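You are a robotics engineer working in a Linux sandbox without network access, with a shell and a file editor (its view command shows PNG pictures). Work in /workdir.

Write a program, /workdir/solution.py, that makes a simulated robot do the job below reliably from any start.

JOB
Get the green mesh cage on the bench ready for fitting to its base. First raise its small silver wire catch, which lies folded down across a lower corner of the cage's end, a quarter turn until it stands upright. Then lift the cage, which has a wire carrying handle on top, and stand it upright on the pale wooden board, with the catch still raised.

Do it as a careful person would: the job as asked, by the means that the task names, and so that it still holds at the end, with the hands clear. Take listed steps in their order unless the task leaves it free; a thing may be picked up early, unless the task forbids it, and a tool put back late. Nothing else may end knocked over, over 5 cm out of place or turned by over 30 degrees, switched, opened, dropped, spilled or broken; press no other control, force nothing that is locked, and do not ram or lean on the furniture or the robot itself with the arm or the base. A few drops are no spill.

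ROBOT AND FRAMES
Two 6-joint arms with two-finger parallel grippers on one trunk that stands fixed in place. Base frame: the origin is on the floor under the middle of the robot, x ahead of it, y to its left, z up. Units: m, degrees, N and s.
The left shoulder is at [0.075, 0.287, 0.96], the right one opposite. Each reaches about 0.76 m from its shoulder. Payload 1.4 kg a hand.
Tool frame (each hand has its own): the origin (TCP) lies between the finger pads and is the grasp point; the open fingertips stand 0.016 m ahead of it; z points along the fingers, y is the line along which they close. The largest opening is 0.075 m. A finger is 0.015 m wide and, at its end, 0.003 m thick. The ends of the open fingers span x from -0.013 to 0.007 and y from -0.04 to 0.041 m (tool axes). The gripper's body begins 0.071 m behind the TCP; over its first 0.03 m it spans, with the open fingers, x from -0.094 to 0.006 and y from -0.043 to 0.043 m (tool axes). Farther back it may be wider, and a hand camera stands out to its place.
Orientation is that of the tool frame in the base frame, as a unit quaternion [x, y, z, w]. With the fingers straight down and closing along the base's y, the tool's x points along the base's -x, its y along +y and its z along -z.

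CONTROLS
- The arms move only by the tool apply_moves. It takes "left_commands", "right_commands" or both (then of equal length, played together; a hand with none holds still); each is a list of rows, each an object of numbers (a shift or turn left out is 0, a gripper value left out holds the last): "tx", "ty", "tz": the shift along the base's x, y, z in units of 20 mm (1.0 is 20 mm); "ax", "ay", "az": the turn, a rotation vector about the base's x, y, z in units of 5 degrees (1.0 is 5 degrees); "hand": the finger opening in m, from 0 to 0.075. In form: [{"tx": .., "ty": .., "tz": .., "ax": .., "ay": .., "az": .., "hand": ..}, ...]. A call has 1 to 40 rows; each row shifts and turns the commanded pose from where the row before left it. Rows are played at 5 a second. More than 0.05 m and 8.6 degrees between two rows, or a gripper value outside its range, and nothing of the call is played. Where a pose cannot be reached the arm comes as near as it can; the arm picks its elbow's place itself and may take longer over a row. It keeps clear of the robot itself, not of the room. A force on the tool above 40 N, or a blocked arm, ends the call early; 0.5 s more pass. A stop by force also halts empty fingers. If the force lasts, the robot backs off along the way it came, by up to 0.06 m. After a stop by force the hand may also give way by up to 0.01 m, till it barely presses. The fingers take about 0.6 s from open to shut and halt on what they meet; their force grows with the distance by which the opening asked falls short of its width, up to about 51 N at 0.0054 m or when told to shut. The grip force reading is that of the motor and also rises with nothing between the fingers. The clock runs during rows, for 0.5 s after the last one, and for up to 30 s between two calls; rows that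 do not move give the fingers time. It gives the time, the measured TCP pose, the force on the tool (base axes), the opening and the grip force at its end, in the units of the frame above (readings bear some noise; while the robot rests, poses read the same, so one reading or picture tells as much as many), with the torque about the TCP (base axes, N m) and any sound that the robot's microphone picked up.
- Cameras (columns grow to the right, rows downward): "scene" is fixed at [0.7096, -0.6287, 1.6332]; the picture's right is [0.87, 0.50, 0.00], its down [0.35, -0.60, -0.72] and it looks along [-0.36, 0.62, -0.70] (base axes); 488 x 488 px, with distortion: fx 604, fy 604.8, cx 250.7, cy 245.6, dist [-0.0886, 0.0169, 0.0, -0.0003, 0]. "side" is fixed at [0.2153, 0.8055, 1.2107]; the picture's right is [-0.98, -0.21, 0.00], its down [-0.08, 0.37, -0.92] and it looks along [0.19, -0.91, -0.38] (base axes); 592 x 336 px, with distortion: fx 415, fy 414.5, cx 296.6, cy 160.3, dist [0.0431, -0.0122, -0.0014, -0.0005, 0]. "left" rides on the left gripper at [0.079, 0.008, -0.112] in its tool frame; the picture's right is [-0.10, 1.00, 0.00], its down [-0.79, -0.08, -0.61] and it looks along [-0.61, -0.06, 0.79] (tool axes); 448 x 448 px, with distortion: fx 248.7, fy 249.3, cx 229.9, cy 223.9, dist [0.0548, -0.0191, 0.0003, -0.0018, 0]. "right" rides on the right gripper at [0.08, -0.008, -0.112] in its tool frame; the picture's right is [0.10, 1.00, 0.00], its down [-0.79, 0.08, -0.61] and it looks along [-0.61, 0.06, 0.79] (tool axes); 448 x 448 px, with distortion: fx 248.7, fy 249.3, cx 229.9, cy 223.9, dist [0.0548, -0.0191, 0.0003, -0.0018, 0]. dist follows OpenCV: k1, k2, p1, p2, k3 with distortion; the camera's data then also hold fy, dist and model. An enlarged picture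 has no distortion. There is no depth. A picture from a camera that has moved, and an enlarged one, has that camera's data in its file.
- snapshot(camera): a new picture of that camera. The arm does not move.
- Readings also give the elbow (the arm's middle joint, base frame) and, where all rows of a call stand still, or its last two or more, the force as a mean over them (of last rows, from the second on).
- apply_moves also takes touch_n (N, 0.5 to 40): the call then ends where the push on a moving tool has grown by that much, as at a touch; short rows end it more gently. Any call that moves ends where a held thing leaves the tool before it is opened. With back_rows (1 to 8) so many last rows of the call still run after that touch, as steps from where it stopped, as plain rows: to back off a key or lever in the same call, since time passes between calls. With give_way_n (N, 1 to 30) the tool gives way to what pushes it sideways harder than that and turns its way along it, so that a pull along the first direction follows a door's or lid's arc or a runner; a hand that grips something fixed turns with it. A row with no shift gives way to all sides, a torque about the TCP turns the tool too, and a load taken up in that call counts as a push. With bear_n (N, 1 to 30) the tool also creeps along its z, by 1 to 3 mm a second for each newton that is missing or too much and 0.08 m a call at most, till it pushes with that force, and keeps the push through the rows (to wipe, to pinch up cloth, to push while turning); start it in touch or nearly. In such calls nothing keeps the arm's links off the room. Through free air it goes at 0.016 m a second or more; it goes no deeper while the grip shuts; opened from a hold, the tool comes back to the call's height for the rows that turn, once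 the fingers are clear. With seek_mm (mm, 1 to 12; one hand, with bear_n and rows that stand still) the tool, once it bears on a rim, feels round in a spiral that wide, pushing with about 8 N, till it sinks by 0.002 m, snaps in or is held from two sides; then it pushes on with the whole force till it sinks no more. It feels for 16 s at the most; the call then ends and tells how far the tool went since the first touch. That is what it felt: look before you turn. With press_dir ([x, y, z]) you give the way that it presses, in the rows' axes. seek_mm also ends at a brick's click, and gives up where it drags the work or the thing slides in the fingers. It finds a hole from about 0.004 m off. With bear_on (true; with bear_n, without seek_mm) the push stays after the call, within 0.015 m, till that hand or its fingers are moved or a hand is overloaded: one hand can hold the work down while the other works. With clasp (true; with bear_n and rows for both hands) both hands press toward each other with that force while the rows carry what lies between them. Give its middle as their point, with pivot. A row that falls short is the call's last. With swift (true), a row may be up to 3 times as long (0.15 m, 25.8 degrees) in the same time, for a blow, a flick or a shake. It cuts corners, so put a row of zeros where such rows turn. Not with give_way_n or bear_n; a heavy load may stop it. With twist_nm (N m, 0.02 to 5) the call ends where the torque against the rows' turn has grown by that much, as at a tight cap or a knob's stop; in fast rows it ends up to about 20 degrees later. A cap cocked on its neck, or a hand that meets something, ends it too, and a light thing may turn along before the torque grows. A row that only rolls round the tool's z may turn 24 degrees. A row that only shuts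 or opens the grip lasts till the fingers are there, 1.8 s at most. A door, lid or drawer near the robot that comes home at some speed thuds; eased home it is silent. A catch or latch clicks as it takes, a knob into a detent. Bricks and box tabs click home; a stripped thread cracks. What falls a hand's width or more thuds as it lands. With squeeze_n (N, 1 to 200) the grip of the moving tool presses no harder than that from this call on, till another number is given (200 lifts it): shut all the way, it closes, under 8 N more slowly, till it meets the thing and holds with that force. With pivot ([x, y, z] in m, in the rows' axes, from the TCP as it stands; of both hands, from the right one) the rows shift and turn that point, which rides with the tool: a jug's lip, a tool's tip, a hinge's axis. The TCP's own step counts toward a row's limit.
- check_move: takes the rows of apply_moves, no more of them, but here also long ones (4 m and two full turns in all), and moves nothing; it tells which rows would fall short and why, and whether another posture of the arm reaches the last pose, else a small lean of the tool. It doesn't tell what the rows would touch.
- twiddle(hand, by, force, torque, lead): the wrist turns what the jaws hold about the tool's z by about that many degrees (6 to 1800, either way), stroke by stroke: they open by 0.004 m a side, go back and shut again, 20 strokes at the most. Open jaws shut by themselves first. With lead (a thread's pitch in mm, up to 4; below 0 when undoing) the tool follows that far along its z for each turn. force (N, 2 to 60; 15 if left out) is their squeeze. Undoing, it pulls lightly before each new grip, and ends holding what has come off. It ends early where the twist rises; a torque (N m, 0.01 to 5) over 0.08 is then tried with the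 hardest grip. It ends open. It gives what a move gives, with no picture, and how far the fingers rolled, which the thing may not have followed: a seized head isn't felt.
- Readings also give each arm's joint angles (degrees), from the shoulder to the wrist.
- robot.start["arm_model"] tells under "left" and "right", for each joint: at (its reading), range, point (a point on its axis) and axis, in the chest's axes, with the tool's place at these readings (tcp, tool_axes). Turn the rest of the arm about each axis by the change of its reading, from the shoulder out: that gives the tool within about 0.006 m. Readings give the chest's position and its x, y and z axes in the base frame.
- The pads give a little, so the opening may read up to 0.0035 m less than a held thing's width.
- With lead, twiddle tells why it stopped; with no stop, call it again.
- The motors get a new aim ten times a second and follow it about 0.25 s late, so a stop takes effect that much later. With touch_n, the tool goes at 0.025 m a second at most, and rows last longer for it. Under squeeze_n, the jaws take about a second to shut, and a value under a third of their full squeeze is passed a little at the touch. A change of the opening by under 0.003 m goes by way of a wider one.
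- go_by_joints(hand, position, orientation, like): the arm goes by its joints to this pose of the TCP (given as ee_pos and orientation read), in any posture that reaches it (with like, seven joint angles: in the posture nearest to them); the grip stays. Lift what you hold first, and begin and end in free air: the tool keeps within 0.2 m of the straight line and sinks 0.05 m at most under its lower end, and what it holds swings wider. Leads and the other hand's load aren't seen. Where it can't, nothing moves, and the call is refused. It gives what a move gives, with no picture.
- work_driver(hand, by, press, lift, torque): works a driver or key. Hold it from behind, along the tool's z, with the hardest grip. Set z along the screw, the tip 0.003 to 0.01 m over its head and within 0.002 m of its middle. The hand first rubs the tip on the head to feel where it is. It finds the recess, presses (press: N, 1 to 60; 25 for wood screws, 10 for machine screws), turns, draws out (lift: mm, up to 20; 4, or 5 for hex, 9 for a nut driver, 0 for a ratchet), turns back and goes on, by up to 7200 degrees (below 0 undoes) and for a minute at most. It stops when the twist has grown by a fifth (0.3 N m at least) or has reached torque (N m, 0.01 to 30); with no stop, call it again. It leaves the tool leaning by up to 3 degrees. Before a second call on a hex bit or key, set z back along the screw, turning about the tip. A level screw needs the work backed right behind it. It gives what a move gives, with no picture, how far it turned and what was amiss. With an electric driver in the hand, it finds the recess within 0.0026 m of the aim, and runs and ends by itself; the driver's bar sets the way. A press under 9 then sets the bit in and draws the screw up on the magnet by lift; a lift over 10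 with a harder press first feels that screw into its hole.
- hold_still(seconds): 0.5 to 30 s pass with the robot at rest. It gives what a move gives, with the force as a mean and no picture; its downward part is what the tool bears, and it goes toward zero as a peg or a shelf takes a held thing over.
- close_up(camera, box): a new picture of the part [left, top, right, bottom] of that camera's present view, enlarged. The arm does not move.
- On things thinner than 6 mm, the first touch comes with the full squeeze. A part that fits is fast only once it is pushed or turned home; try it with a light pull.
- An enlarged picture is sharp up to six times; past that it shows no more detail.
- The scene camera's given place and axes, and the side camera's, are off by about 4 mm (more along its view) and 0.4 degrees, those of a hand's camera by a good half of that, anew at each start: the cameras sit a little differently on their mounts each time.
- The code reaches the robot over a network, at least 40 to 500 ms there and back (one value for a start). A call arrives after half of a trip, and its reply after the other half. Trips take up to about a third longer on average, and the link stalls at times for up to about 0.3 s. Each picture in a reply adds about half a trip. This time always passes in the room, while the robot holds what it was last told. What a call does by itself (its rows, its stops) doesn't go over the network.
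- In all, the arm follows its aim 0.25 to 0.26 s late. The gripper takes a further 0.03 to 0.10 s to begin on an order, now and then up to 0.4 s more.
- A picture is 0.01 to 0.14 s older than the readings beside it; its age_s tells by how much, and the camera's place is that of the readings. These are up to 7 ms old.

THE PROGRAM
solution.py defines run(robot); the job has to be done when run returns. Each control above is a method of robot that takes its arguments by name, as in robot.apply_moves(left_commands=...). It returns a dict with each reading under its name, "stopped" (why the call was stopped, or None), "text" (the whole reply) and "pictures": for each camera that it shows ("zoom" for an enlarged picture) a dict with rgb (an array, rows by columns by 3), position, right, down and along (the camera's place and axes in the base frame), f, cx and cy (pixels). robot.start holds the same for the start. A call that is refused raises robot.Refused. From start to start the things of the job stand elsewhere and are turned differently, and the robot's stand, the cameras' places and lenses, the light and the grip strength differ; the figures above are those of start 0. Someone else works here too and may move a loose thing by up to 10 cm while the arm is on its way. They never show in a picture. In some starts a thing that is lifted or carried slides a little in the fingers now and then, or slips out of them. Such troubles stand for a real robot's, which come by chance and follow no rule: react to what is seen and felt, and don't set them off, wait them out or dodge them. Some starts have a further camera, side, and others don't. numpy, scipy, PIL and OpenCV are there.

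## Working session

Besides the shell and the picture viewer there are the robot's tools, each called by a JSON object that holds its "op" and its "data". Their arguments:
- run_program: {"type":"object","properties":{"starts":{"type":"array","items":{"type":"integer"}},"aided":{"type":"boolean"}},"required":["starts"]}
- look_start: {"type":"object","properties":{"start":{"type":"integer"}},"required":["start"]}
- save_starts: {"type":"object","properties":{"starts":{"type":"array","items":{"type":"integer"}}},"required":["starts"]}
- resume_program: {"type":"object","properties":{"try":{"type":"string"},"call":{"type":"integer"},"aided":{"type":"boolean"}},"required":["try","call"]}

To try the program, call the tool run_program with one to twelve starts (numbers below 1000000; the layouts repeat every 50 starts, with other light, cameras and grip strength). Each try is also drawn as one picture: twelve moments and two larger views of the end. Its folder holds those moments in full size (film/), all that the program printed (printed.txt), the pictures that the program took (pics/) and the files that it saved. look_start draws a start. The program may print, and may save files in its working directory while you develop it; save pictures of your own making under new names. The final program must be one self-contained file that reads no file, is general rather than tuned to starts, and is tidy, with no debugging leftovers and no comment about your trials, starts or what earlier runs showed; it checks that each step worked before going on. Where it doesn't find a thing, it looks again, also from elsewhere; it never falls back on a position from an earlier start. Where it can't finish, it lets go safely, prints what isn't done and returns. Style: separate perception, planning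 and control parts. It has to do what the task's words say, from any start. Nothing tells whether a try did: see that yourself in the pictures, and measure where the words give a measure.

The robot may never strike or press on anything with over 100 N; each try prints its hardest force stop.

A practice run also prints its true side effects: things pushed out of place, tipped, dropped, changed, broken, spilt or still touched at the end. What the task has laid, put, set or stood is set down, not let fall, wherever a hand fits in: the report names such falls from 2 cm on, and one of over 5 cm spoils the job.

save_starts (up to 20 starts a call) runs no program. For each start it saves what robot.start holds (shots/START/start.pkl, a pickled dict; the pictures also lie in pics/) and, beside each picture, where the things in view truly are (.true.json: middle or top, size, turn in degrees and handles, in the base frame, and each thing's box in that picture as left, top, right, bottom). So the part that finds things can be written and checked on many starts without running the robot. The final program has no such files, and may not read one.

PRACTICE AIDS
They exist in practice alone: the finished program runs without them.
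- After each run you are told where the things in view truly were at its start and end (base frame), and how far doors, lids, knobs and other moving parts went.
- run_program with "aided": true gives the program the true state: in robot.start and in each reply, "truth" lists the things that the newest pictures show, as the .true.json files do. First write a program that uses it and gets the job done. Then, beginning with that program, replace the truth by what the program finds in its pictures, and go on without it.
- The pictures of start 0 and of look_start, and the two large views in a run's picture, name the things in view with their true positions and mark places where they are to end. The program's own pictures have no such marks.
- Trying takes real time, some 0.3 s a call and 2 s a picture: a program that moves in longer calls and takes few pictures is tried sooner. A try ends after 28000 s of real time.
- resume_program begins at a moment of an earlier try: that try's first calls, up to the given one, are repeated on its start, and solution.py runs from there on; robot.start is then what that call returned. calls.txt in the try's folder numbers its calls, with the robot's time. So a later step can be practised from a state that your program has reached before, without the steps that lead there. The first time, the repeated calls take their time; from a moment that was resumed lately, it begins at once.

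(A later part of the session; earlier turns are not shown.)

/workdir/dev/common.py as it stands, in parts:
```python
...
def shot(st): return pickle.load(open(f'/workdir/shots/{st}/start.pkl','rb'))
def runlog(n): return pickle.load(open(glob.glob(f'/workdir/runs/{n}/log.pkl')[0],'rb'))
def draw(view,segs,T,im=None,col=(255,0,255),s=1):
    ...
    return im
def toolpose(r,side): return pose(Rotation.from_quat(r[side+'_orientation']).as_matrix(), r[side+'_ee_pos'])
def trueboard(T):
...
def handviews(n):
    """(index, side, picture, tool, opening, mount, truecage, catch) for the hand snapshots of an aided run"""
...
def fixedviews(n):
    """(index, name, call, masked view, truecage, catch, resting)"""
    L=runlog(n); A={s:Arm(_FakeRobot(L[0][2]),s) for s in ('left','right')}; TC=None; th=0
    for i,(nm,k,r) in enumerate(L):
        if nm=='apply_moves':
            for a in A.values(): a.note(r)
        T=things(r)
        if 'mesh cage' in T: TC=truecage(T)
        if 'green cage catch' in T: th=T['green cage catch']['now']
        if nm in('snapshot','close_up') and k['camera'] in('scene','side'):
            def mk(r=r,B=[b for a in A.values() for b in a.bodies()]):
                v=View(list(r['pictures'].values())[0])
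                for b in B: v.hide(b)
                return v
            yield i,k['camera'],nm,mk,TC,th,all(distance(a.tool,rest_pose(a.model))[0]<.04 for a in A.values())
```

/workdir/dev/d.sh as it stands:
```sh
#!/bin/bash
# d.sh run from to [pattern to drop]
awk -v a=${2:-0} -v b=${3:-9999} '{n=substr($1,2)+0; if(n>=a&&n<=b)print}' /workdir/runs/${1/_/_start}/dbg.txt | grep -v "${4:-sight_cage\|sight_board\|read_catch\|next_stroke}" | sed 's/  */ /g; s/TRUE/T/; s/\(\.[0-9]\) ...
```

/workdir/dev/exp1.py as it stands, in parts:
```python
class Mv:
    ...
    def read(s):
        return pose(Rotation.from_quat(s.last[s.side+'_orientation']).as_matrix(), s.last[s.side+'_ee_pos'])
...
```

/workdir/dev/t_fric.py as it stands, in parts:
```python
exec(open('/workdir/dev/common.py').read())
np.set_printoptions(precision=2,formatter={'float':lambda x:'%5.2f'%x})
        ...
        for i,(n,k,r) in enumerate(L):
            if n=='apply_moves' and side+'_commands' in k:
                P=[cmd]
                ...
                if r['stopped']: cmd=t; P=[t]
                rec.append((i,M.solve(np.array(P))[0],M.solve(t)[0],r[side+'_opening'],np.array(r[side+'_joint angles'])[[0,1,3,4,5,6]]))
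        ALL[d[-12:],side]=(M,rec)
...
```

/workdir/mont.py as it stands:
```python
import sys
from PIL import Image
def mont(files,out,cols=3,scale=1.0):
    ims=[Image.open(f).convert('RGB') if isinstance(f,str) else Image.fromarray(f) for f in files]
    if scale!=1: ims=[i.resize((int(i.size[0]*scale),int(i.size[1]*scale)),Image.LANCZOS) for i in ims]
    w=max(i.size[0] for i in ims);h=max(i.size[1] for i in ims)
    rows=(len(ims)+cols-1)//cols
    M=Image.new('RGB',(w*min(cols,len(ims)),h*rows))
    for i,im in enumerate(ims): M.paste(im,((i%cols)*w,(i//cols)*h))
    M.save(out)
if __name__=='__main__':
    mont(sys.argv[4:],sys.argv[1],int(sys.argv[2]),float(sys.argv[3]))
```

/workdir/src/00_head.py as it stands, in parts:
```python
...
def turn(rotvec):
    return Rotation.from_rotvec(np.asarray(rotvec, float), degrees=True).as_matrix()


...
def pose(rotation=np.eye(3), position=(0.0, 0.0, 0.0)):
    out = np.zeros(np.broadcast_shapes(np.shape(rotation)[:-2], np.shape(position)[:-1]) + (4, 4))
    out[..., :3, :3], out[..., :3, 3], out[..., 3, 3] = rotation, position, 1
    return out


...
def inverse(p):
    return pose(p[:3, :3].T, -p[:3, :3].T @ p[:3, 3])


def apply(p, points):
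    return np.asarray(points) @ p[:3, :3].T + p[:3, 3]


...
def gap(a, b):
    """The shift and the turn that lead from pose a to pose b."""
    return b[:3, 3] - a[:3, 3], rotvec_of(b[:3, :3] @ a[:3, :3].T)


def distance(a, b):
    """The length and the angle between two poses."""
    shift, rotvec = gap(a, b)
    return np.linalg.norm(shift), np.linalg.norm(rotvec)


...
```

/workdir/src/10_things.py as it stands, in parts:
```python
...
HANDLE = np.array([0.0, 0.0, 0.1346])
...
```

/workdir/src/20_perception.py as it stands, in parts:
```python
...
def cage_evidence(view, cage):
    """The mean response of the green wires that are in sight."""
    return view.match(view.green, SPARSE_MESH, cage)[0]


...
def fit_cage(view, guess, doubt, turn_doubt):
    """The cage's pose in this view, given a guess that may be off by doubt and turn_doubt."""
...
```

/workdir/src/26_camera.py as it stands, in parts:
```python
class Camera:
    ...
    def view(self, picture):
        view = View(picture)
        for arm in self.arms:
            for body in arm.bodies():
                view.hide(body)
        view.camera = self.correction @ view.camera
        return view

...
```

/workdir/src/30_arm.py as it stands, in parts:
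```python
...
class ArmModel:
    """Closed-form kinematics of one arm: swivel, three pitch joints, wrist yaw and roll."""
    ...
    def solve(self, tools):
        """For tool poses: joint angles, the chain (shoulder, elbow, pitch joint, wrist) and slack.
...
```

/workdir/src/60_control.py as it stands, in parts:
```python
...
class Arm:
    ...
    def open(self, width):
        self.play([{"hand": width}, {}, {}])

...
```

```bash
cd /workdir && dev/d.sh 018_107 0 9999 | grep -v " g " | head -90; cat runs/018_start107/printed.txt
```

```text
#10 survey cage(510,-101,800.0 y93.0 t0.0) board(519,121,815.0 y97.2 t0.0) angle 0.0 T [0.512, -0.096] z0.8 y93.0 t0 c-0.0
#14 poise right z[-0. -0.67 -0.74] x[ 0. 0.74 -0.67]
#29 tote goal(511,-101,836.0 y93.0 t0.0) got(498,-108,814.8 y93.2 t3.1) o0.0029 sl50 T [0.506, -0.1] z0.807 y93.0 t3 c-0.0
#32 tote goal(498,-108,836.0 y93.2 t0.0) got(499,-107,837.1 y93.3 t0.4) o0.0029 sl52 T [0.501, -0.103] z0.837 y93.0 t0 c-0.0
#35 tote goal(494,-113,831.0 y123.2 t0.0) got(493,-111,832.6 y122.6 t0.6) o0.0029 sl59 T [0.496, -0.106] z0.831 y122.0 t1 c-0.0
#38 tote goal(490,-119,831.0 y153.1 t0.0) got(490,-122,836.5 y153.2 t0.6) o0.0029 sl47 T [0.492, -0.116] z0.834 y153.0 t1 c-0.0
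#41 tote goal(485,-126,831.0 y-177.0 t0.0) got(490,-133,832.3 y-176.0 t3.9) o0.0027 sl13 T [0.49, -0.119] z0.823 y-176.0 t4 c-0.0
#43 watch_board (519,121,815.0 y97.2 t0.0)
#46 tote goal(485,-126,813.0 y-177.0 t0.0) got(484,-127,803.9 y-176.7 t1.1) o0.0027 sl20 T [0.488, -0.121] z0.801 y-177.0 t1 c-0.0
#49 tote goal(485,-126,807.0 y-177.0 t0.0) got(486,-126,807.2 y-177.1 t0.4) o0.0027 sl22 T [0.487, -0.121] z0.806 y-177.0 t1 c-0.0
#52 tote goal(486,-126,798.0 y-177.1 t0.0) got(487,-126,803.5 y-177.2 t0.5) o0.0027 sl23 T [0.487, -0.122] z0.802 y-177.0 t1 c-0.0
#55 tote goal(486,-126,798.0 y-177.1 t0.0) got(485,-127,800.6 y-177.2 t0.1) o0.0027 sl24 T [0.487, -0.122] z0.8 y-177.0 t0 c-0.0
#57 carry (485,-126,800.0 y-177.0 t0.0) T [0.487, -0.122] z0.8 y-177.0 t0 c-0.0
#65 survey cage(485,-127,799.9 y-177.2 t0.1) board(519,121,815.0 y97.2 t0.0) angle 0.0 T [0.487, -0.122] z0.8 y-177.0 t0 c-0.0
#69 poise left z[ 0. 0.77 -0.64] x[ 0. -0.64 -0.77]
#84 feel_catch 0.0
#86 feel_catch 52.6
#94 poise left z[ 0.33 0.84 -0.43] x[ 0.51 -0.54 -0.67]
#111 feel_catch 52.6
#113 feel_catch 88.5
#118 poise left z[ 0.01 0.84 -0.54] x[ 0.02 -0.54 -0.84]
#127 survey cage(486,-137,800.0 y-179.4 t0.0) board(519,121,815.0 y97.2 t0.0) angle 88.5 T [0.488, -0.132] z0.8 y-180.0 t0 c90.0
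#130 poise left z[-0.37 0.67 -0.64] x[-0.33 -0.74 -0.58]
#162 tote goal(487,-137,836.0 y-179.2 t0.0) got(481,-131,819.3 y-178.8 t1.9) o0.0029 sl27 T [0.486, -0.129] z0.815 y-179.0 t2 c90.0
#165 tote goal(481,-131,836.0 y-178.8 t0.0) got(482,-132,840.1 y-178.7 t0.3) o0.0029 sl29 T [0.483, -0.127] z0.839 y-179.0 t0 c90.0
#168 tote goal(491,-69,831.0 y-154.8 t0.0) got(501,-88,818.0 y-161.1 t7.6) o0.0027 sl43 T [0.503, -0.066] z0.8 y-161.0 t8 c90.0
#171 tote goal(501,-88,836.0 y-161.1 t0.0) got(504,-91,849.2 y-160.9 t1.9) o0.0027 sl23 T [0.504, -0.083] z0.844 y-161.0 t2 c90.0
#174 tote goal(500,-6,831.0 y-130.8 t0.0) got(501,-8,837.5 y-131.9 t2.5) o0.0027 sl20 T [0.5, -0.009] z0.833 y-132.0 t3 c90.0
#177 tote goal(509,58,831.0 y-106.8 t0.0) got(510,57,836.0 y-106.0 t0.8) o0.0027 sl9 T [0.512, 0.06] z0.834 y-106.0 t1 c90.0
#177 tote RAISED Setback('the left arm cannot take the cage there') T [0.512, 0.06] z0.834 y-106.0 t1 c90.0
#180 tote goal(502,-8,831.0 y-130.5 t0.0) got(503,2,815.8 y-129.0 t1.3) o0.0027 sl23 T [0.508, 0.006] z0.813 y-129.0 t1 c90.0
#183 tote goal(503,2,836.0 y-129.0 t0.0) got(501,-0,829.5 y-129.4 t0.8) o0.0027 sl22 T [0.505, 0.004] z0.828 y-130.0 t1 c90.0
#186 tote goal(494,-72,831.0 y-154.9 t0.0) got(493,-72,832.3 y-154.6 t1.3) o0.0027 sl26 T [0.496, -0.064] z0.83 y-155.0 t1 c90.0
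#189 tote goal(486,-137,831.0 y-179.4 t0.0) got(482,-138,839.9 y-179.4 t2.6) o0.0027 sl19 T [0.487, -0.129] z0.833 y-180.0 t2 c90.0
#191 watch_board (519,121,815.0 y97.2 t0.0)
#194 tote goal(486,-137,813.0 y-179.4 t0.0) got(485,-139,816.8 y179.9 t0.6) o0.0027 sl24 T [0.486, -0.133] z0.815 y180.0 t1 c90.0
#197 tote goal(486,-137,807.0 y-179.4 t0.0) got(486,-137,804.7 y-179.6 t0.2) o0.0027 sl25 T [0.487, -0.132] z0.804 y-180.0 t0 c90.0
#200 tote goal(486,-137,798.0 y-179.6 t0.0) got(486,-137,800.8 y-179.7 t0.2) o0.0027 sl26 T [0.487, -0.133] z0.8 y-180.0 t0 c90.0
#202 carry RAISED Setback('the left arm cannot take the cage there') T [0.488, -0.133] z0.8 y180.0 t0 c90.0
#210 survey cage(486,-137,800.5 y-179.7 t0.1) board(519,121,815.0 y97.2 t0.0) angle 88.5 T [0.488, -0.133] z0.8 y180.0 t0 c90.0
#213 poise left z[-0.37 0.67 -0.64] x[-0.33 -0.74 -0.58]
#236 tote goal(487,-138,836.0 y-179.5 t0.0) got(480,-131,815.4 y-179.4 t2.4) o0.0027 sl27 T [0.486, -0.13] z0.81 y-180.0 t2 c90.0
#239 tote goal(480,-131,836.0 y-179.4 t0.0) got(482,-131,833.6 y-179.2 t0.5) o0.0027 sl29 T [0.485, -0.127] z0.832 y-180.0 t0 c90.0
#242 tote RAISED Setback('the cage has swung in the fingers') T [0.501, -0.061] z0.802 y-163.0 t8 c90.0
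#245 tote RAISED Setback('the cage has swung in the fingers') T [0.498, -0.133] z0.801 y175.0 t12 c90.0
#248 carry RAISED Setback('the cage has swung in the fingers') T [0.504, -0.148] z0.8 y175.0 t0 c90.0
#256 survey cage(502,-152,800.6 y175.1 t0.1) board(519,121,815.0 y97.2 t0.0) angle 88.5 T [0.504, -0.148] z0.8 y175.0 t0 c90.0
#259 poise left z[-0.28 0.83 -0.48] x[-0.41 -0.56 -0.72]
#294 tote goal(503,-153,836.0 y175.5 t0.0) got(497,-147,820.0 y175.8 t1.8) o0.0027 sl29 T [0.502, -0.146] z0.816 y176.0 t2 c90.0
#297 tote goal(497,-147,836.0 y175.8 t0.0) got(499,-148,838.6 y175.9 t0.1) o0.0027 sl30 T [0.5, -0.144] z0.838 y176.0 t0 c90.0
#300 tote goal(504,-81,831.0 y-158.7 t0.0) got(507,-75,831.1 y-159.5 t3.2) o0.0027 sl56 T [0.507, -0.077] z0.824 y-160.0 t3 c90.0
#303 tote goal(509,-13,831.0 y-133.4 t0.0) got(513,-11,836.1 y-133.6 t3.0) o0.0027 sl69 T [0.511, -0.013] z0.831 y-134.0 t3 c90.0
#306 tote goal(514,54,831.0 y-108.1 t0.0) got(515,55,833.5 y-108.8 t2.8) o0.0027 sl51 T [0.514, 0.054] z0.829 y-109.0 t3 c90.0
#309 tote goal(519,121,831.0 y-82.8 t0.0) got(525,125,847.5 y-83.6 t3.9) o0.0027 sl35 T [0.519, 0.126] z0.837 y-84.0 t4 c90.0
#311 watch_board (519,121,815.0 y97.2 t0.0)
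#314 tote goal(519,121,828.0 y-82.8 t0.0) got(519,124,830.0 y-81.8 t0.7) o0.0027 sl37 T [0.521, 0.128] z0.827 y-82.0 t1 c90.0
#317 tote goal(519,121,822.0 y-82.8 t0.0) got(520,120,825.6 y-82.3 t0.5) o0.0027 sl38 T [0.522, 0.126] z0.824 y-83.0 t0 c90.0
#320 tote goal(520,120,813.0 y-82.3 t0.0) got(520,121,815.6 y-82.4 t0.1) o0.0027 sl38 T [0.523, 0.126] z0.815 y-83.0 t0 c90.0
#322 carry (519,121,815.0 y-82.8 t0.0) T [0.523, 0.126] z0.815 y-83.0 t0 c90.0
#330 survey cage(527,145,815.3 y-81.3 t0.1) board(519,121,815.0 y97.2 t0.0) angle 88.5 T [0.53, 0.149] z0.815 y-82.0 t0 c90.0
#333 poise left z[ 0.23 0.47 -0.85] x[ 0.12 -0.88 -0.45]
#353 tote goal(527,145,836.0 y-81.5 t0.0) got(524,144,816.6 y-81.4 t0.3) o0.0029 sl40 T [0.527, 0.148] z0.816 y-82.0 t0 c90.0
#356 tote goal(524,144,836.0 y-81.4 t0.0) got(521,144,831.2 y-81.4 t0.7) o0.0029 sl36 T [0.525, 0.148] z0.829 y-82.0 t1 c90.0
#359 tote goal(519,121,831.0 y-82.8 t0.0) got(518,124,832.2 y-82.8 t0.1) o0.0029 sl36 T [0.521, 0.128] z0.832 y-83.0 t0 c90.0
#361 watch_board (519,121,815.0 y97.2 t0.0)
#364 tote goal(519,121,828.0 y-82.8 t0.0) got(522,120,832.9 y-83.0 t0.6) o0.0029 sl36 T [0.523, 0.125] z0.831 y-83.0 t1 c90.0
#367 tote goal(519,121,822.0 y-82.8 t0.0) got(519,121,823.1 y-83.0 t0.1) o0.0029 sl38 T [0.522, 0.125] z0.822 y-83.0 t0 c90.0
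#370 tote goal(519,121,813.0 y-83.0 t0.0) got(520,120,815.8 y-82.7 t0.2) o0.0029 sl40 T [0.522, 0.125] z0.815 y-83.0 t0 c90.0
#372 carry (519,121,815.0 y-82.8 t0.0) T [0.522, 0.125] z0.815 y-83.0 t0 c90.0
#380 survey cage(520,120,815.1 y-82.7 t0.0) board(519,121,815.0 y97.2 t0.0) angle 88.5 T [0.522, 0.125] z0.815 y-83.0 t0 c90.0
cpu 290.3
The catch is out of reach where the cage stands; turning the cage to face an arm.
Setback: the left arm cannot take the cage there.
Setback: the cage has swung in the fingers.
Done: the catch is raised and the cage is on the board.
```

```bash
cd /workdir && cat dev/common.py && cat > dev/t_j.py <<'E'
exec(open('/workdir/dev/common.py').read())
d,a,b=sys.argv[1],int(sys.argv[2]),int(sys.argv[3])
L=pickle.load(open('/workdir/runs/'+d.replace('_','_start')+'/log.pkl','rb'))
M={k:ArmModel(L[0][2],k) for k in ('left','right')}
print(M['left'].limits.tolist())
def tool(r,s): return pose(Rotation.from_quat(r[s+'_orientation']).as_matrix(),r[s+'_ee_pos'])
last={s:tool(L[0][2],s) for s in M}
for i,(n,k,r) in enumerate(L):
    if n!='apply_moves': continue
    s='left' if 'left_commands' in k else 'right'; t=last[s]; P=[t]
    for row in k[s+'_commands']:
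        t=pose(turn([5*row.get(x,0) for x in('ax','ay','az')])@t[:3,:3],t[:3,3]+0.02*np.array([row.get(x,0) for x in('tx','ty','tz')])); P.append(t)
    last[s]=tool(r,s)
    if a<=i<=b:
        q=M[s].solve(np.array(P))[0]; sh,rv=gap(t,last[s])
        print(i,s,len(P)-1,'cmd',np.round(q[-1]),'got',np.round(np.array(r[s+'_joint angles'])[[0,1,3,4,5,6]]),'maxdq',np.round(np.abs(np.diff(q,axis=0)).max(0)),'err',np.round(sh*1e3),np.round(rv,1),'F',r[s+'_force'])
        if len(sys.argv)>4: print(r['text'][:600])
E
python dev/t_j.py 018_107 158 190; python dev/t_j.py 018_107 236 246;  python dev/t_j.py 018_107 166 166 1
```

```text
import sys, glob, json, pickle, time
sys.path.insert(0,'/workdir')
from mont import mont
for _f in sorted(glob.glob('/workdir/src/*.py')): exec(compile(open(_f).read(),_f,'exec'),globals())
np.set_printoptions(suppress=True,linewidth=200,precision=3)
def truth(st):
    T={}
    for f in glob.glob(f'/workdir/shots/{st}/pics/*.true.json'):
        for t in json.load(open(f))['things']: T[t['name']]=t
    return T
def truecage(T):
    if isinstance(T,list): T={t['name']:t for t in T}
    h=T['mesh cage']['handles'][0]
    return level_pose(h[0],h[1],h[2]-.135,T['mesh cage']['yaw'])
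def shot(st): return pickle.load(open(f'/workdir/shots/{st}/start.pkl','rb'))
def runlog(n): return pickle.load(open(glob.glob(f'/workdir/runs/{n}/log.pkl')[0],'rb'))
def draw(view,segs,T,im=None,col=(255,0,255),s=1):
    if im is None: im=cv2.resize(view.rgb,None,fx=s,fy=s,interpolation=cv2.INTER_CUBIC)
    for a,b,*_ in segs:
        uv=(view.project(apply(T,np.linspace(a,b,8)))+.5)*s-.5
        cv2.polylines(im,[np.rint(uv*16).astype(np.int32)],False,col,1,cv2.LINE_AA,4)
    return im
def toolpose(r,side): return pose(Rotation.from_quat(r[side+'_orientation']).as_matrix(), r[side+'_ee_pos'])
def trueboard(T):
    if isinstance(T,list): T={t['name']:t for t in T}
    b=T['cage base board']; return level_pose(*b['centre'][:2],.815,b['yaw']-90)
def things(r): return {t['name']:t for t in r.get('truth',[])}
def handviews(n):
    """(index, side, picture, tool, opening, mount, truecage, catch) for the hand snapshots of an aided run"""
    L=runlog(n); last=L[0][2]; M={}; out=[]; TC=None; th=0
    for side in ('left','right'):
        v=View(last['pictures'][side]); M[side]=Mount(inverse(toolpose(last,side))@v.camera); M[side].learn(v,last[side+'_opening'])
    for i,(nm,k,r) in enumerate(L):
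        if 'right_ee_pos' in r: last=r
        T=things(r)
        if 'mesh cage' in T: TC=truecage(T)
        if 'green cage catch' in T: th=T['green cage catch']['now']
        if nm=='snapshot' and k['camera'] in M:
            s=k['camera']; out.append((i,s,r['pictures'][s],toolpose(last,s),last[s+'_opening'],M[s],TC,th))
    return out
class _FakeRobot:
    def __init__(s,start): s.start=start
def fixedviews(n):
    """(index, name, call, masked view, truecage, catch, resting)"""
    L=runlog(n); A={s:Arm(_FakeRobot(L[0][2]),s) for s in ('left','right')}; TC=None; th=0
    for i,(nm,k,r) in enumerate(L):
        if nm=='apply_moves':
            for a in A.values(): a.note(r)
        T=things(r)
        if 'mesh cage' in T: TC=truecage(T)
        if 'green cage catch' in T: th=T['green cage catch']['now']
        if nm in('snapshot','close_up') and k['camera'] in('scene','side'):
            def mk(r=r,B=[b for a in A.values() for b in a.bodies()]):
                v=View(list(r['pictures'].values())[0])
                for b in B: v.hide(b)
                return v
            yield i,k['camera'],nm,mk,TC,th,all(distance(a.tool,rest_pose(a.model))[0]<.04 for a in A.values())
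[[-148.0, 173.0], [-88.0, 118.0], [2.0, 175.0], [-88.0, 88.0], [2.0, 178.0], [-118.0, 118.0]]
160 left 7 cmd [ 46.  39.  68.  20.  80. -51.] got [ 46.  40.  69.  21.  80. -51.] maxdq [0. 0. 1. 2. 0. 0.] err [ -3.   3. -16.] [1.6 1.5 0.1] F [1.8, -2.0, -3.3]
163 left 5 cmd [ 46.  37.  71.  19.  80. -51.] got [ 46.  37.  70.  20.  80. -51.] maxdq [0. 1. 1. 0. 0. 0.] err [ 0. -1.  4.] [-0.2  0.1 -0. ] F [3.8, -4.1, -0.6]
166 left 8 cmd [ 46.  30.  82.  14.  99. -37.] got [ 46.  30.  82.  15. 100. -38.] maxdq [0. 1. 3. 2. 3. 2.] err [-1. -2.  3.] [ 0.5 -0.6 -0.5] F [3.9, -3.5, -0.8]
169 left 6 cmd [ 49.  38.  64.  31. 105. -40.] got [ 49.  36.  64.  30. 105. -39.] maxdq [1. 2. 5. 4. 1. 1.] err [-0.  1. 12.] [-1.7 -0.6  0.3] F [-2.9, 4.2, -1.5]
172 left 10 cmd [ 48.  37.  63.  42. 125. -16.] got [ 48.  38.  62.  42. 125. -17.] maxdq [0. 1. 1. 2. 3. 3.] err [-1. -5.  3.] [ 0.9 -0.2 -1.1] F [0.4, 0.4, -0.4]
175 left 9 cmd [ 42.  45.  48.  62. 133.   5.] got [ 42.  46.  47.  63. 133.   6.] maxdq [1. 1. 3. 3. 1. 3.] err [ 1. -1.  1.] [-0.4  0.1  0.1] F [-4.9, 4.9, -3.6]
178 left 9 cmd [ 46.  38.  64.  41. 122. -16.] got [ 46.  38.  65.  41. 122. -15.] maxdq [1. 2. 3. 4. 2. 3.] err [  2.   6. -11.] [1.  0.3 1.3] F [4.8, -5.5, -0.9]
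181 left 5 cmd [ 47.  37.  63.  43. 124. -15.] got [ 46.  38.  63.  42. 123. -15.] maxdq [0. 0. 1. 1. 0. 0.] err [-0. -2. -6.] [-0.   0.8 -0.4] F [1.0, -0.2, -4.1]
184 left 9 cmd [ 49.  36.  68.  31. 108. -35.] got [ 49.  35.  68.  31. 108. -34.] maxdq [1. 1. 1. 2. 2. 3.] err [1. 3. 4.] [-0.4 -0.   0.5] F [0.6, -0.8, -1.0]
187 left 9 cmd [ 50.  40.  61.  30.  92. -51.] got [ 50.  39.  61.  31.  91. -51.] maxdq [0. 1. 2. 1. 2. 3.] err [-1.  3.  9.] [-0.9  0.3  0. ] F [-3.2, 4.2, -2.6]
[[-148.0, 173.0], [-88.0, 118.0], [2.0, 175.0], [-88.0, 88.0], [2.0, 178.0], [-118.0, 118.0]]
237 left 5 cmd [ 46.  37.  72.  19.  80. -52.] got [ 46.  38.  70.  20.  80. -52.] maxdq [0. 1. 1. 0. 0. 0.] err [ 1. -2. -2.] [0.4 0.4 0. ] F [4.6, -3.7, 0.8]
240 left 9 cmd [ 46.  30.  83.  14.  99. -38.] got [ 46.  30.  83.  15. 100. -39.] maxdq [0. 1. 2. 1. 3. 2.] err [-2.  1.  2.] [ 1.2 -0.5 -0.7] F [4.7, -4.6, 0.3]
243 left 8 cmd [ 46.  39.  69.  19.  80. -52.] got [ 46.  38.  70.  18.  80. -51.] maxdq [0. 2. 3. 1. 3. 2.] err [1. 3. 9.] [-1.8 -0.1  1.2] F [-2.7, 1.4, -2.1]
246 left 11 cmd [ 46.  38.  75.  12.  80. -51.] got [ 46.  38.  73.  12.  80. -51.] maxdq [0. 0. 1. 1. 0. 0.] err [ 5. -6. 21.] [-1.9 -2.4 -0.3] F [1.7, -2.2, 3.2]
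[[-148.0, 173.0], [-88.0, 118.0], [2.0, 175.0], [-88.0, 88.0], [2.0, 178.0], [-118.0, 118.0]]
166 left 8 cmd [ 46.  30.  82.  14.  99. -37.] got [ 46.  30.  82.  15. 100. -38.] maxdq [0. 1. 3. 2. 3. 2.] err [-1. -2.  3.] [ 0.5 -0.6 -0.5] F [3.9, -3.5, -0.8]
time_s: 293.9
left_ee_pos: [0.4899, -0.0741, 0.982]
left_orientation: [0.569, 0.687, 0.042, 0.449]
left_force: [3.9, -3.5, -0.8]
left_moment: [0.03, 0.0, -0.04]
left_opening: 0.0027
left_grip_force: 55.8
left_joint angles: [46.5, 30.2, 0.0, 82.2, 14.6, 99.8, -37.6]
left_elbow: [0.1648, 0.1891, 1.1881]
right_ee_pos: [0.1592, -0.5679, 1.0411]
right_orientation: [0.567, 0.813, -0.076, 0.113]
right_force: [0.2, 0.4, 0.2]
right_moment: [-0.01, -0.04, 0.01]
right_opening: 0.0238
right_grip_force: 0.1
right_joint angles: [-69.9, -0.3, 0.0, 90.2, 74.5, 89.6, -0.1]
right_elbow: [0.0658, -0.318, 1.2237]
```

```bash
cd /workdir && dev/d.sh 018_107 128 178 "read_catch"; echo; dev/d.sh 018_107 228 250 "read_catch"
```

```text
#130 g l e0.42 d15 r4.3 tip[ 18. -122.4 173.1] o0.024 sl61 T [0.488, -0.132] z0.8 y-180.0 t0 c90.0
#130 poise left z[-0.37 0.67 -0.64] x[-0.33 -0.74 -0.58]
#132 g l e0.42 d2 r0.3 tip[ 17.6 -84. 159.2] o0.024 sl55 T [0.488, -0.132] z0.8 y-180.0 t0 c90.0
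#134 g l e0.40 d1 r0.3 tip[ 6.9 -44. 159.2] o0.024 sl44 T [0.488, -0.132] z0.8 y-180.0 t0 c90.0
#136 g l e0.42 d2 r0.2 tip[ 5. -1.9 150.8] o0.024 sl34 T [0.488, -0.132] z0.8 y-180.0 t0 c90.0
#139 g l e0.41 d3 r0.3 tip[ -1.3 4.9 133.8] o0.024 sl33 T [0.488, -0.132] z0.8 y-180.0 t0 c90.0
#141 g l e0.41 d0 r0.1 tip[ -1.9 1.9 129.8] o0.024 sl34 T [0.488, -0.132] z0.8 y-180.0 t0 c90.0
#144 g l e0.42 d1 r0.4 tip[ -7.2 4.6 125.7] o0.024 sl33 T [0.488, -0.132] z0.8 y-180.0 t0 c90.0
#152 g l e0.40 d1 r0.1 tip[ -6.6 2.5 120.1] o0.024 sl34 T [0.488, -0.132] z0.8 y-180.0 t0 c90.0
#156 g l e0.42 d1 r0.3 tip[ -6.5 3.4 123.5] o0.024 sl33 T [0.488, -0.132] z0.8 y-180.0 t0 c90.0
#158 g l e0.42 d1 r0.3 tip[ -5.9 3.8 123.4] o0.0029 sl33 T [0.489, -0.132] z0.8 y-179.0 t0 c90.0
#159 sight_cage scene e0.52 w0.50 d1 r0.1
#161 g l e0.40 d0 r0.6 tip[ -5.9 3.8 123.3] o0.0029 sl27 T [0.486, -0.129] z0.815 y-179.0 t2 c90.0
#162 sight_cage scene e0.48 w0.46 d2 r0.5
#162 tote goal(487,-137,836.0 y-179.2 t0.0) got(481,-131,819.3 y-178.8 t1.9) o0.0029 sl27 T [0.486, -0.129] z0.815 y-179.0 t2 c90.0
#164 g l e0.38 d0 r0.0 tip[ -5.9 3.7 123.4] o0.0029 sl29 T [0.483, -0.127] z0.839 y-179.0 t0 c90.0
#165 sight_cage scene e0.40 w0.39 d1 r0.1
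#165 tote goal(481,-131,836.0 y-178.8 t0.0) got(482,-132,840.1 y-178.7 t0.3) o0.0029 sl29 T [0.483, -0.127] z0.839 y-179.0 t0 c90.0
#167 g l e0.45 d21 r11.1 tip[ 4.4 1.3 140.3] o0.0027 sl43 T [0.503, -0.066] z0.8 y-162.0 t8 c90.0
#168 sight_cage scene e0.43 w0.43 d3 r1.6
#168 tote goal(491,-69,831.0 y-154.8 t0.0) got(501,-88,818.0 y-161.1 t7.6) o0.0027 sl43 T [0.503, -0.066] z0.8 y-161.0 t8 c90.0
#170 g l e0.45 d0 r0.3 tip[ 4.4 1.4 140.2] o0.0027 sl23 T [0.504, -0.083] z0.844 y-161.0 t2 c90.0
#171 sight_cage scene e0.43 w0.43 d2 r0.4
#171 tote goal(501,-88,836.0 y-161.1 t0.0) got(504,-91,849.2 y-160.9 t1.9) o0.0027 sl23 T [0.504, -0.083] z0.844 y-161.0 t2 c90.0
#173 g l e0.50 d0 r0.2 tip[ 4.2 1.3 140.3] o0.0027 sl20 T [0.5, -0.009] z0.833 y-132.0 t3 c90.0
#174 sight_cage scene e0.47 w0.45 d4 r1.6
#174 tote goal(500,-6,831.0 y-130.8 t0.0) got(501,-8,837.5 y-131.9 t2.5) o0.0027 sl20 T [0.5, -0.009] z0.833 y-132.0 t3 c90.0
#176 g l e0.49 d0 r0.2 tip[ 4.2 1.6 140.4] o0.0027 sl9 T [0.512, 0.06] z0.834 y-106.0 t1 c90.0
#177 sight_cage scene e0.55 w0.52 d5 r1.4
#177 tote goal(509,58,831.0 y-106.8 t0.0) got(510,57,836.0 y-106.0 t0.8) o0.0027 sl9 T [0.512, 0.06] z0.834 y-106.0 t1 c90.0
#177 tote RAISED Setback('the left arm cannot take the cage there') T [0.512, 0.06] z0.834 y-106.0 t1 c90.0

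#230 g l e0.39 d2 r0.3 tip[ -8.3 4.7 124. ] o0.0238 sl33 T [0.488, -0.133] z0.8 y180.0 t0 c90.0
#232 g l e0.41 d2 r0.4 tip[ -6.6 4.9 123.2] o0.0027 sl33 T [0.489, -0.133] z0.8 y-180.0 t0 c90.0
#233 sight_cage scene e0.51 w0.49 d1 r0.2
#235 g l e0.40 d1 r0.3 tip[ -6.2 4.6 122.6] o0.0027 sl27 T [0.486, -0.13] z0.81 y-180.0 t2 c90.0
#236 sight_cage scene e0.47 w0.45 d2 r0.2
#236 tote goal(487,-138,836.0 y-179.5 t0.0) got(480,-131,815.4 y-179.4 t2.4) o0.0027 sl27 T [0.486, -0.13] z0.81 y-180.0 t2 c90.0
#238 g l e0.39 d0 r0.1 tip[ -6.2 4.6 122.6] o0.0027 sl29 T [0.485, -0.127] z0.832 y-180.0 t0 c90.0
#239 sight_cage scene e0.45 w0.44 d1 r0.2
#239 tote goal(480,-131,836.0 y-179.4 t0.0) got(482,-131,833.6 y-179.2 t0.5) o0.0027 sl29 T [0.485, -0.127] z0.832 y-180.0 t0 c90.0
#241 g NONE T [0.501, -0.061] z0.802 y-163.0 t8 c90.0
#242 sight_cage scene e-0.03 w-0.03 d12 r0.6
#242 tote RAISED Setback('the cage has swung in the fingers') T [0.501, -0.061] z0.802 y-163.0 t8 c90.0
#244 g NONE T [0.498, -0.133] z0.801 y175.0 t12 c90.0
#245 sight_cage scene e-0.03 w-0.03 d13 r0.6
#245 tote RAISED Setback('the cage has swung in the fingers') T [0.498, -0.133] z0.801 y175.0 t12 c90.0
#248 carry RAISED Setback('the cage has swung in the fingers') T [0.504, -0.148] z0.8 y175.0 t0 c90.0
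```

```bash
cd /workdir && cat > dev/t_slip.py <<'E'
exec(open('/workdir/dev/common.py').read())
H={h[0]:h for h in handviews('018_start107')}
def V(i):
    _,s,p,t,o,m,tc,th=H[i]; return m.view(p,t,o),t,tc
for a,b in ((164,167),(238,241),(238,244)):
    v,t,tc=V(a); c=fit_cage(v,tc,0.03,7); print(a,cage_evidence(v,c))
    v2,t2,tc2=V(b); g=t2@inverse(t)@c
    for d,r in ((0.02,7),(0.03,14),(0.035,18),(0.04,22),(0.04,30)):
        t0=time.time(); f=fit_cage(v2,g,d,r)
        print(' ',b,d,r,f'e{cage_evidence(v2,f):.2f}',np.round(distance(g,f),3),'wire in tool',apply(inverse(t2)@f,HANDLE)*1e3,f'{time.time()-t0:.1f}s')
E
python dev/t_slip.py; grep -h " glimpse " runs/01[2-8]*/dbg.txt | awk '{d=substr($5,2)+0; if ($0 ~ /o0.00[23]/ && d>=4) print}' | cut -c1-140 | head -40; grep -l "left the fingers" runs/*/printed.txt
```

```text
164 0.38077719306326596
  167 0.02 7 e0.45 [ 0.027 10.922] wire in tool [ 4.934  0.413 14.828] 2.1s
  167 0.03 14 e0.45 [ 0.027 10.922] wire in tool [ 4.933  0.413 14.828] 3.6s
  167 0.035 18 e0.45 [ 0.027 10.922] wire in tool [ 4.933  0.413 14.828] 5.0s
  167 0.04 22 e0.45 [ 0.027 10.922] wire in tool [ 4.933  0.413 14.828] 6.8s
  167 0.04 30 e0.45 [ 0.027 10.922] wire in tool [ 4.933  0.413 14.828] 11.2s
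238 0.3876642508811017
  241 0.02 7 e0.28 [ 0.026 11.314] wire in tool [ 5.182 -0.118 11.842] 3.3s
  241 0.03 14 e0.45 [ 0.027 11.929] wire in tool [ 5.212  0.357 11.529] 3.1s
  241 0.035 18 e0.45 [ 0.027 11.929] wire in tool [ 5.211  0.357 11.529] 4.5s
  241 0.04 22 e0.45 [ 0.027 11.929] wire in tool [ 5.211  0.356 11.529] 6.6s
  241 0.04 30 e0.45 [ 0.027 11.929] wire in tool [ 5.211  0.357 11.529] 11.5s
238 0.3876642508811017
  244 0.02 7 e0.17 [0.026 9.987] wire in tool [ 2.683 -0.303 13.697] 3.6s
  244 0.03 14 e0.44 [ 0.027 11.907] wire in tool [ 5.233  0.333 11.737] 3.4s
  244 0.035 18 e0.44 [ 0.027 11.907] wire in tool [ 5.234  0.333 11.737] 4.9s
  244 0.04 22 e0.44 [ 0.027 11.907] wire in tool [ 5.234  0.333 11.736] 6.9s
  244 0.04 30 e0.44 [ 0.027 11.907] wire in tool [ 5.233  0.333 11.737] 11.9s
#61 glimpse r e0.45 d4 r3.1 tip[ -3.1  -2.5 130.6] o0.0032 sl32 TRUE [0.508, -0.121] z0.829 y-172.0 t2 c-0.0
#150 glimpse l e0.40 d16 r2.7 tip[  2.2   5.9 142.8] o0.0025 sl25 TRUE [0.514, -0.124] z0.8 y-168.0 t0 c90.0
#187 glimpse l e0.42 d17 r1.5 tip[  2.4   5.4 142.7] o0.0025 sl22 TRUE [0.493, -0.09] z0.805 y-158.0 t1 c90.0
#85 glimpse l e0.53 d11 r6.9 tip[  3.1   7.4 130.8] o0.0032 sl48 TRUE [0.521, -0.009] z0.817 y-56.0 t6 c90.0
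#80 glimpse r e0.52 d12 r3.5 tip[ -0.3   2.2 132.2] o0.0028 sl49 TRUE [0.519, -0.078] z0.8 y-79.0 t0 c90.0
#123 glimpse l e0.54 d9 r5.6 tip[  6.   -8.6 125.2] o0.0029 sl28 TRUE [0.408, 0.126] z0.822 y-22.0 t5 c90.0
#112 glimpse l e0.44 d18 r5.1 tip[ -1.5   1.7 139.9] o0.0029 sl47 TRUE [0.396, -0.019] z0.8 y2.0 t5 c90.0
#132 glimpse r e0.46 d16 r10.1 tip[  0.   -1.6 134. ] o0.0026 sl43 TRUE [0.532, -0.004] z0.799 y-76.0 t8 c90.0
#99 glimpse r e0.40 d4 r1.0 tip[ -4.8   4.  124.8] o0.0031 sl43 TRUE [0.576, -0.176] z0.8 y-145.0 t1 c90.0
#167 glimpse l e0.45 d21 r11.1 tip[  4.4   1.3 140.3] o0.0027 sl43 TRUE [0.503, -0.066] z0.8 y-162.0 t8 c90.0
#352 glimpse l e0.54 d10 r1.3 tip[  0.    0.2 133. ] o0.0029 sl40 TRUE [0.527, 0.148] z0.816 y-82.0 t0 c90.0
runs/012_start0/printed.txt
runs/013_start7/printed.txt
runs/016_start52/printed.txt
runs/017_start62/printed.txt
```

```bash
cd /workdir && for f in runs/01[5-8]*/dbg.txt; do grep -B1 "feel_catch" $f | grep glimpse | awk -v f=$f '{printf "%s %s %s %s %s| ", $4,$5,$6,$(NF-1),$NF} END {print substr(f,6,14)}'; done; cat dev/t_track.py
```

```text
e0.21 d1 r0.2 t0 c0.0| e0.23 d2 r1.0 t0 c56.4| e0.36 d1 r0.3 t0 c56.2| e0.29 d4 r1.6 t2 c90.0| 015_start11/db
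e0.42 d0 r0.1 t0 c0.1| e0.34 d3 r0.6 t1 c54.3| e0.38 d1 r0.3 t0 c54.9| e0.37 d7 r1.4 t0 c88.8| 015_start14/db
e0.41 d0 r0.1 t0 c0.0| e0.37 d4 r1.3 t0 c51.1| e0.37 d0 r0.2 t0 c49.8| e0.35 d6 r1.4 t1 c90.0| 015_start16/db
e0.27 d1 r0.7 t0 c0.0| e0.27 d8 r3.6 t0 c53.7| e0.40 d1 r0.1 t0 c55.2| e0.34 d3 r2.2 t0 c90.0| 015_start17/db
e0.40 d1 r0.5 t0 c-0.0| e0.36 d11 r1.8 t0 c51.3| e0.38 d0 r0.2 t0 c41.7| e0.33 d14 r2.5 t2 c90.0| 015_start57/db
e0.40 d0 r0.4 t0 c0.2| e0.40 d3 r0.6 t0 c39.8| e0.39 d1 r0.7 t0 c39.0| e0.39 d3 r0.7 t1 c89.7| 015_start68/db
e0.36 d2 r0.3 t0 c0.0| e0.33 d3 r2.3 t0 c57.6| e0.43 d1 r0.3 t0 c58.1| e0.37 d11 r0.8 t1 c90.0| 016_start50/db
e0.41 d1 r0.4 t0 c0.1| e0.36 d7 r0.5 t0 c19.1| e0.39 d0 r0.2 t0 c16.6| e0.38 d14 r1.8 t0 c79.5| e0.47 d3 r0.5 t0 c80.8| e0.54 d1 r0.1 t0 c81.1| e0.54 d3 r0.5 t0 c90.0| 016_start51/db
e0.43 d2 r0.5 t0 c0.1| e0.34 d5 r2.8 t3 c22.1| e0.34 d1 r0.2 t0 c21.4| e0.35 d18 r1.4 t3 c90.0| 016_start52/db
e0.41 d0 r0.1 t0 c0.0| e0.37 d6 r0.1 t0 c56.7| e0.41 d1 r0.3 t0 c55.1| e0.36 d5 r1.3 t1 c90.0| 016_start53/db
e0.34 d1 r0.1 t0 c0.0| e0.33 d11 r1.2 t0 c50.7| e0.33 d1 r0.2 t0 c50.9| e0.33 d9 r0.5 t0 c90.0| 016_start54/db
e0.32 d1 r0.2 t0 c-0.0| e0.31 d3 r1.2 t0 c54.6| e0.40 d1 r0.3 t0 c55.1| e0.35 d4 r0.8 t0 c90.0| 016_start55/db
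e0.30 d1 r0.5 t0 c-0.0| e0.23 d14 r3.7 t0 c56.6| e0.41 d0 r0.1 t0 c57.6| e0.28 d8 r0.5 t2 c90.0| 016_start56/db
e0.28 d1 r0.7 t0 c-0.0| e0.25 d1 r1.3 t0 c60.8| e0.37 d0 r0.2 t0 c61.6| e0.31 d3 r0.4 t0 c90.0| 016_start58/db
e0.31 d1 r0.7 t0 c-0.0| e0.27 d5 r1.3 t1 c54.1| e0.45 d0 r0.1 t0 c53.8| e0.29 d1 r1.3 t1 c90.0| 016_start59/db
e0.46 d1 r0.3 t0 c-0.0| e0.42 d3 r2.2 t3 c21.2| e0.47 d2 r0.3 t0 c24.5| e0.50 d1 r0.2 t0 c60.5| e0.38 d4 r1.8 t2 c90.0| 016_start60/db
e0.41 d1 r0.3 t0 c0.1| e0.40 d4 r0.4 t0 c34.6| e0.38 d1 r0.2 t0 c35.7| e0.39 d3 r1.5 t0 c90.0| 016_start63/db
e0.38 d1 r0.5 t0 c-0.0| e0.37 d4 r1.6 t0 c50.5| e0.35 d0 r0.1 t0 c49.9| e0.32 d4 r1.6 t0 c89.8| 016_start65/db
e0.25 d1 r0.5 t0 c-0.0| e0.29 d4 r0.6 t0 c51.7| e0.52 d0 r0.2 t0 c52.2| e0.51 d7 r0.5 t0 c90.0| 017_start61/db
e0.33 d1 r0.3 t0 c0.0| TRUE [0.56, -0.081] t0 c55.1| e0.41 d1 r0.2 t0 c56.6| e0.33 d2 r1.0 t1 c90.0| 017_start62/db
e0.35 d2 r0.6 t0 c0.0| e0.31 d6 r1.4 t1 c60.0| e0.36 d1 r0.1 t0 c60.9| e0.36 d4 r1.5 t1 c90.0| 017_start64/db
e0.42 d1 r0.3 t0 c-0.0| e0.42 d4 r1.3 t0 c50.9| e0.39 d1 r0.3 t0 c49.4| e0.40 d7 r0.8 t0 c86.1| e0.40 d2 r0.3 t0 c90.0| 017_start66/db
e0.27 d1 r0.6 t0 c-0.0| e0.27 d8 r3.5 t0 c54.6| e0.37 d0 r0.2 t0 c53.7| e0.33 d3 r2.9 t0 c90.0| 017_start67/db
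e0.36 d1 r0.2 t0 c-0.0| e0.37 d1 r1.1 t1 c50.5| e0.37 d1 r0.2 t0 c51.5| e0.35 d2 r1.0 t1 c90.0| 017_start69/db
e0.35 d1 r0.2 t0 c0.1| e0.31 d2 r2.3 t0 c57.4| e0.42 d0 r0.3 t0 c56.3| e0.37 d9 r0.8 t1 c90.0| 018_start100/d
e0.46 d1 r0.2 t0 c0.2| e0.32 d5 r0.5 t0 c18.8| e0.34 d0 r0.1 t0 c15.8| e0.50 d0 r0.1 t0 c1.6| e0.40 d4 r0.4 t0 c16.5| e0.39 d1 r0.3 t0 c17.5| e0.34 d3 r0.2 t0 c17.6| e0.48 d2 r1.0 t0 c24.2| e0.42 d1 r0.4 t0 c28.1| e0.44 d1 r0.1 t0 c28.3| e0.43 d1 r0.1 t0 c30.6| e0.56 d11 r1.3 t0 c86.8| e0.53 d4 r3.5 t3 c90.0| 018_start101/d
e0.40 d1 r0.2 t0 c0.0| e0.36 d4 r1.3 t2 c20.5| e0.33 d1 r0.4 t0 c20.8| e0.34 d16 r1.7 t3 c90.0| 018_start102/d
e0.42 d0 r0.1 t0 c0.1| e0.39 d5 r0.3 t0 c50.4| e0.42 d1 r0.2 t0 c51.3| e0.36 d4 r0.6 t0 c90.0| 018_start103/d
e0.32 d1 r0.1 t0 c0.1| e0.34 d11 r1.2 t0 c50.6| e0.36 d0 r0.3 t0 c49.7| e0.31 d11 r0.2 t0 c88.0| e0.30 d2 r0.4 t0 c90.0| 018_start104/d
e0.34 d2 r0.1 t0 c-0.0| e0.32 d3 r1.2 t0 c54.7| e0.44 d0 r0.2 t0 c54.8| e0.38 d6 r0.9 t0 c90.0| 018_start105/d
e0.32 d1 r0.5 t0 c0.0| e0.26 d2 r2.4 t0 c57.5| e0.43 d1 r0.4 t0 c58.6| e0.28 d5 r0.7 t1 c90.0| 018_start106/d
e0.36 d1 r0.2 t0 c0.1| e0.33 d13 r1.1 t0 c52.2| e0.36 d1 r0.3 t0 c53.3| e0.33 d11 r1.1 t1 c90.0| 018_start107/d
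e0.27 d1 r0.3 t0 c0.0| e0.24 d1 r0.8 t0 c55.7| e0.38 d0 r0.2 t0 c55.5| e0.26 d4 r1.3 t1 c90.0| 018_start108/d
e0.39 d1 r0.3 t0 c0.0| e0.41 d4 r1.8 t0 c53.6| e0.42 d0 r0.1 t0 c53.8| e0.37 d2 r2.0 t0 c90.0| 018_start109/d
e0.47 d2 r0.4 t0 c-0.0| e0.33 d4 r3.5 t4 c23.0| e0.40 d1 r0.4 t0 c16.2| e0.38 d0 r0.2 t0 c33.0| e0.30 d5 r1.4 t3 c90.0| 018_start110/d
e0.40 d1 r0.2 t0 c-0.0| e0.37 d2 r1.7 t0 c50.8| e0.41 d0 r0.2 t0 c51.2| e0.38 d1 r2.1 t0 c90.0| 018_start69/db
exec(open('/workdir/dev/common.py').read())
for a in sys.argv[1:]:
    r,idx=a.split(':'); lo,hi=[int(i) for i in idx.split('-')]; c=None
    for i,s,p,tool,op,M,TC,th in handviews(r.replace('_','_start')):
        if lo<=i<=hi:
            if i<lo+5: M.learn(View(p),op)
            v=M.view(p,tool,op)
            if c is None: c=fit_cage(v,TC,0.03,7)
            g=c; c=track_cage(v,g); t=inverse(c)@tool
            sh=PITCH*np.array([(1,0,0),(-1,0,0),(0,1,0),(0,-1,0),(0,0,1),(0,0,-1)])
            print(r,i,'e%.2f'%cage_evidence(v,c),'d%.1f r%.1f'%(distance(inverse(g)@tool,t)[0]*1e3,distance(g,c)[1]),np.round(apply(t,TAB_IN_TOOL)*1e3,1),np.round([cage_score(v,polish_cage(v,c@pose(position=d),10,SPARSE_MESH))/cage_score(v,c) for d in sh],2), 'wrong e%.2f'%cage_evidence(v,track_cage(v,level_pose(.03,.02,0,0)@c@pose(turn(Z*12)))))
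```

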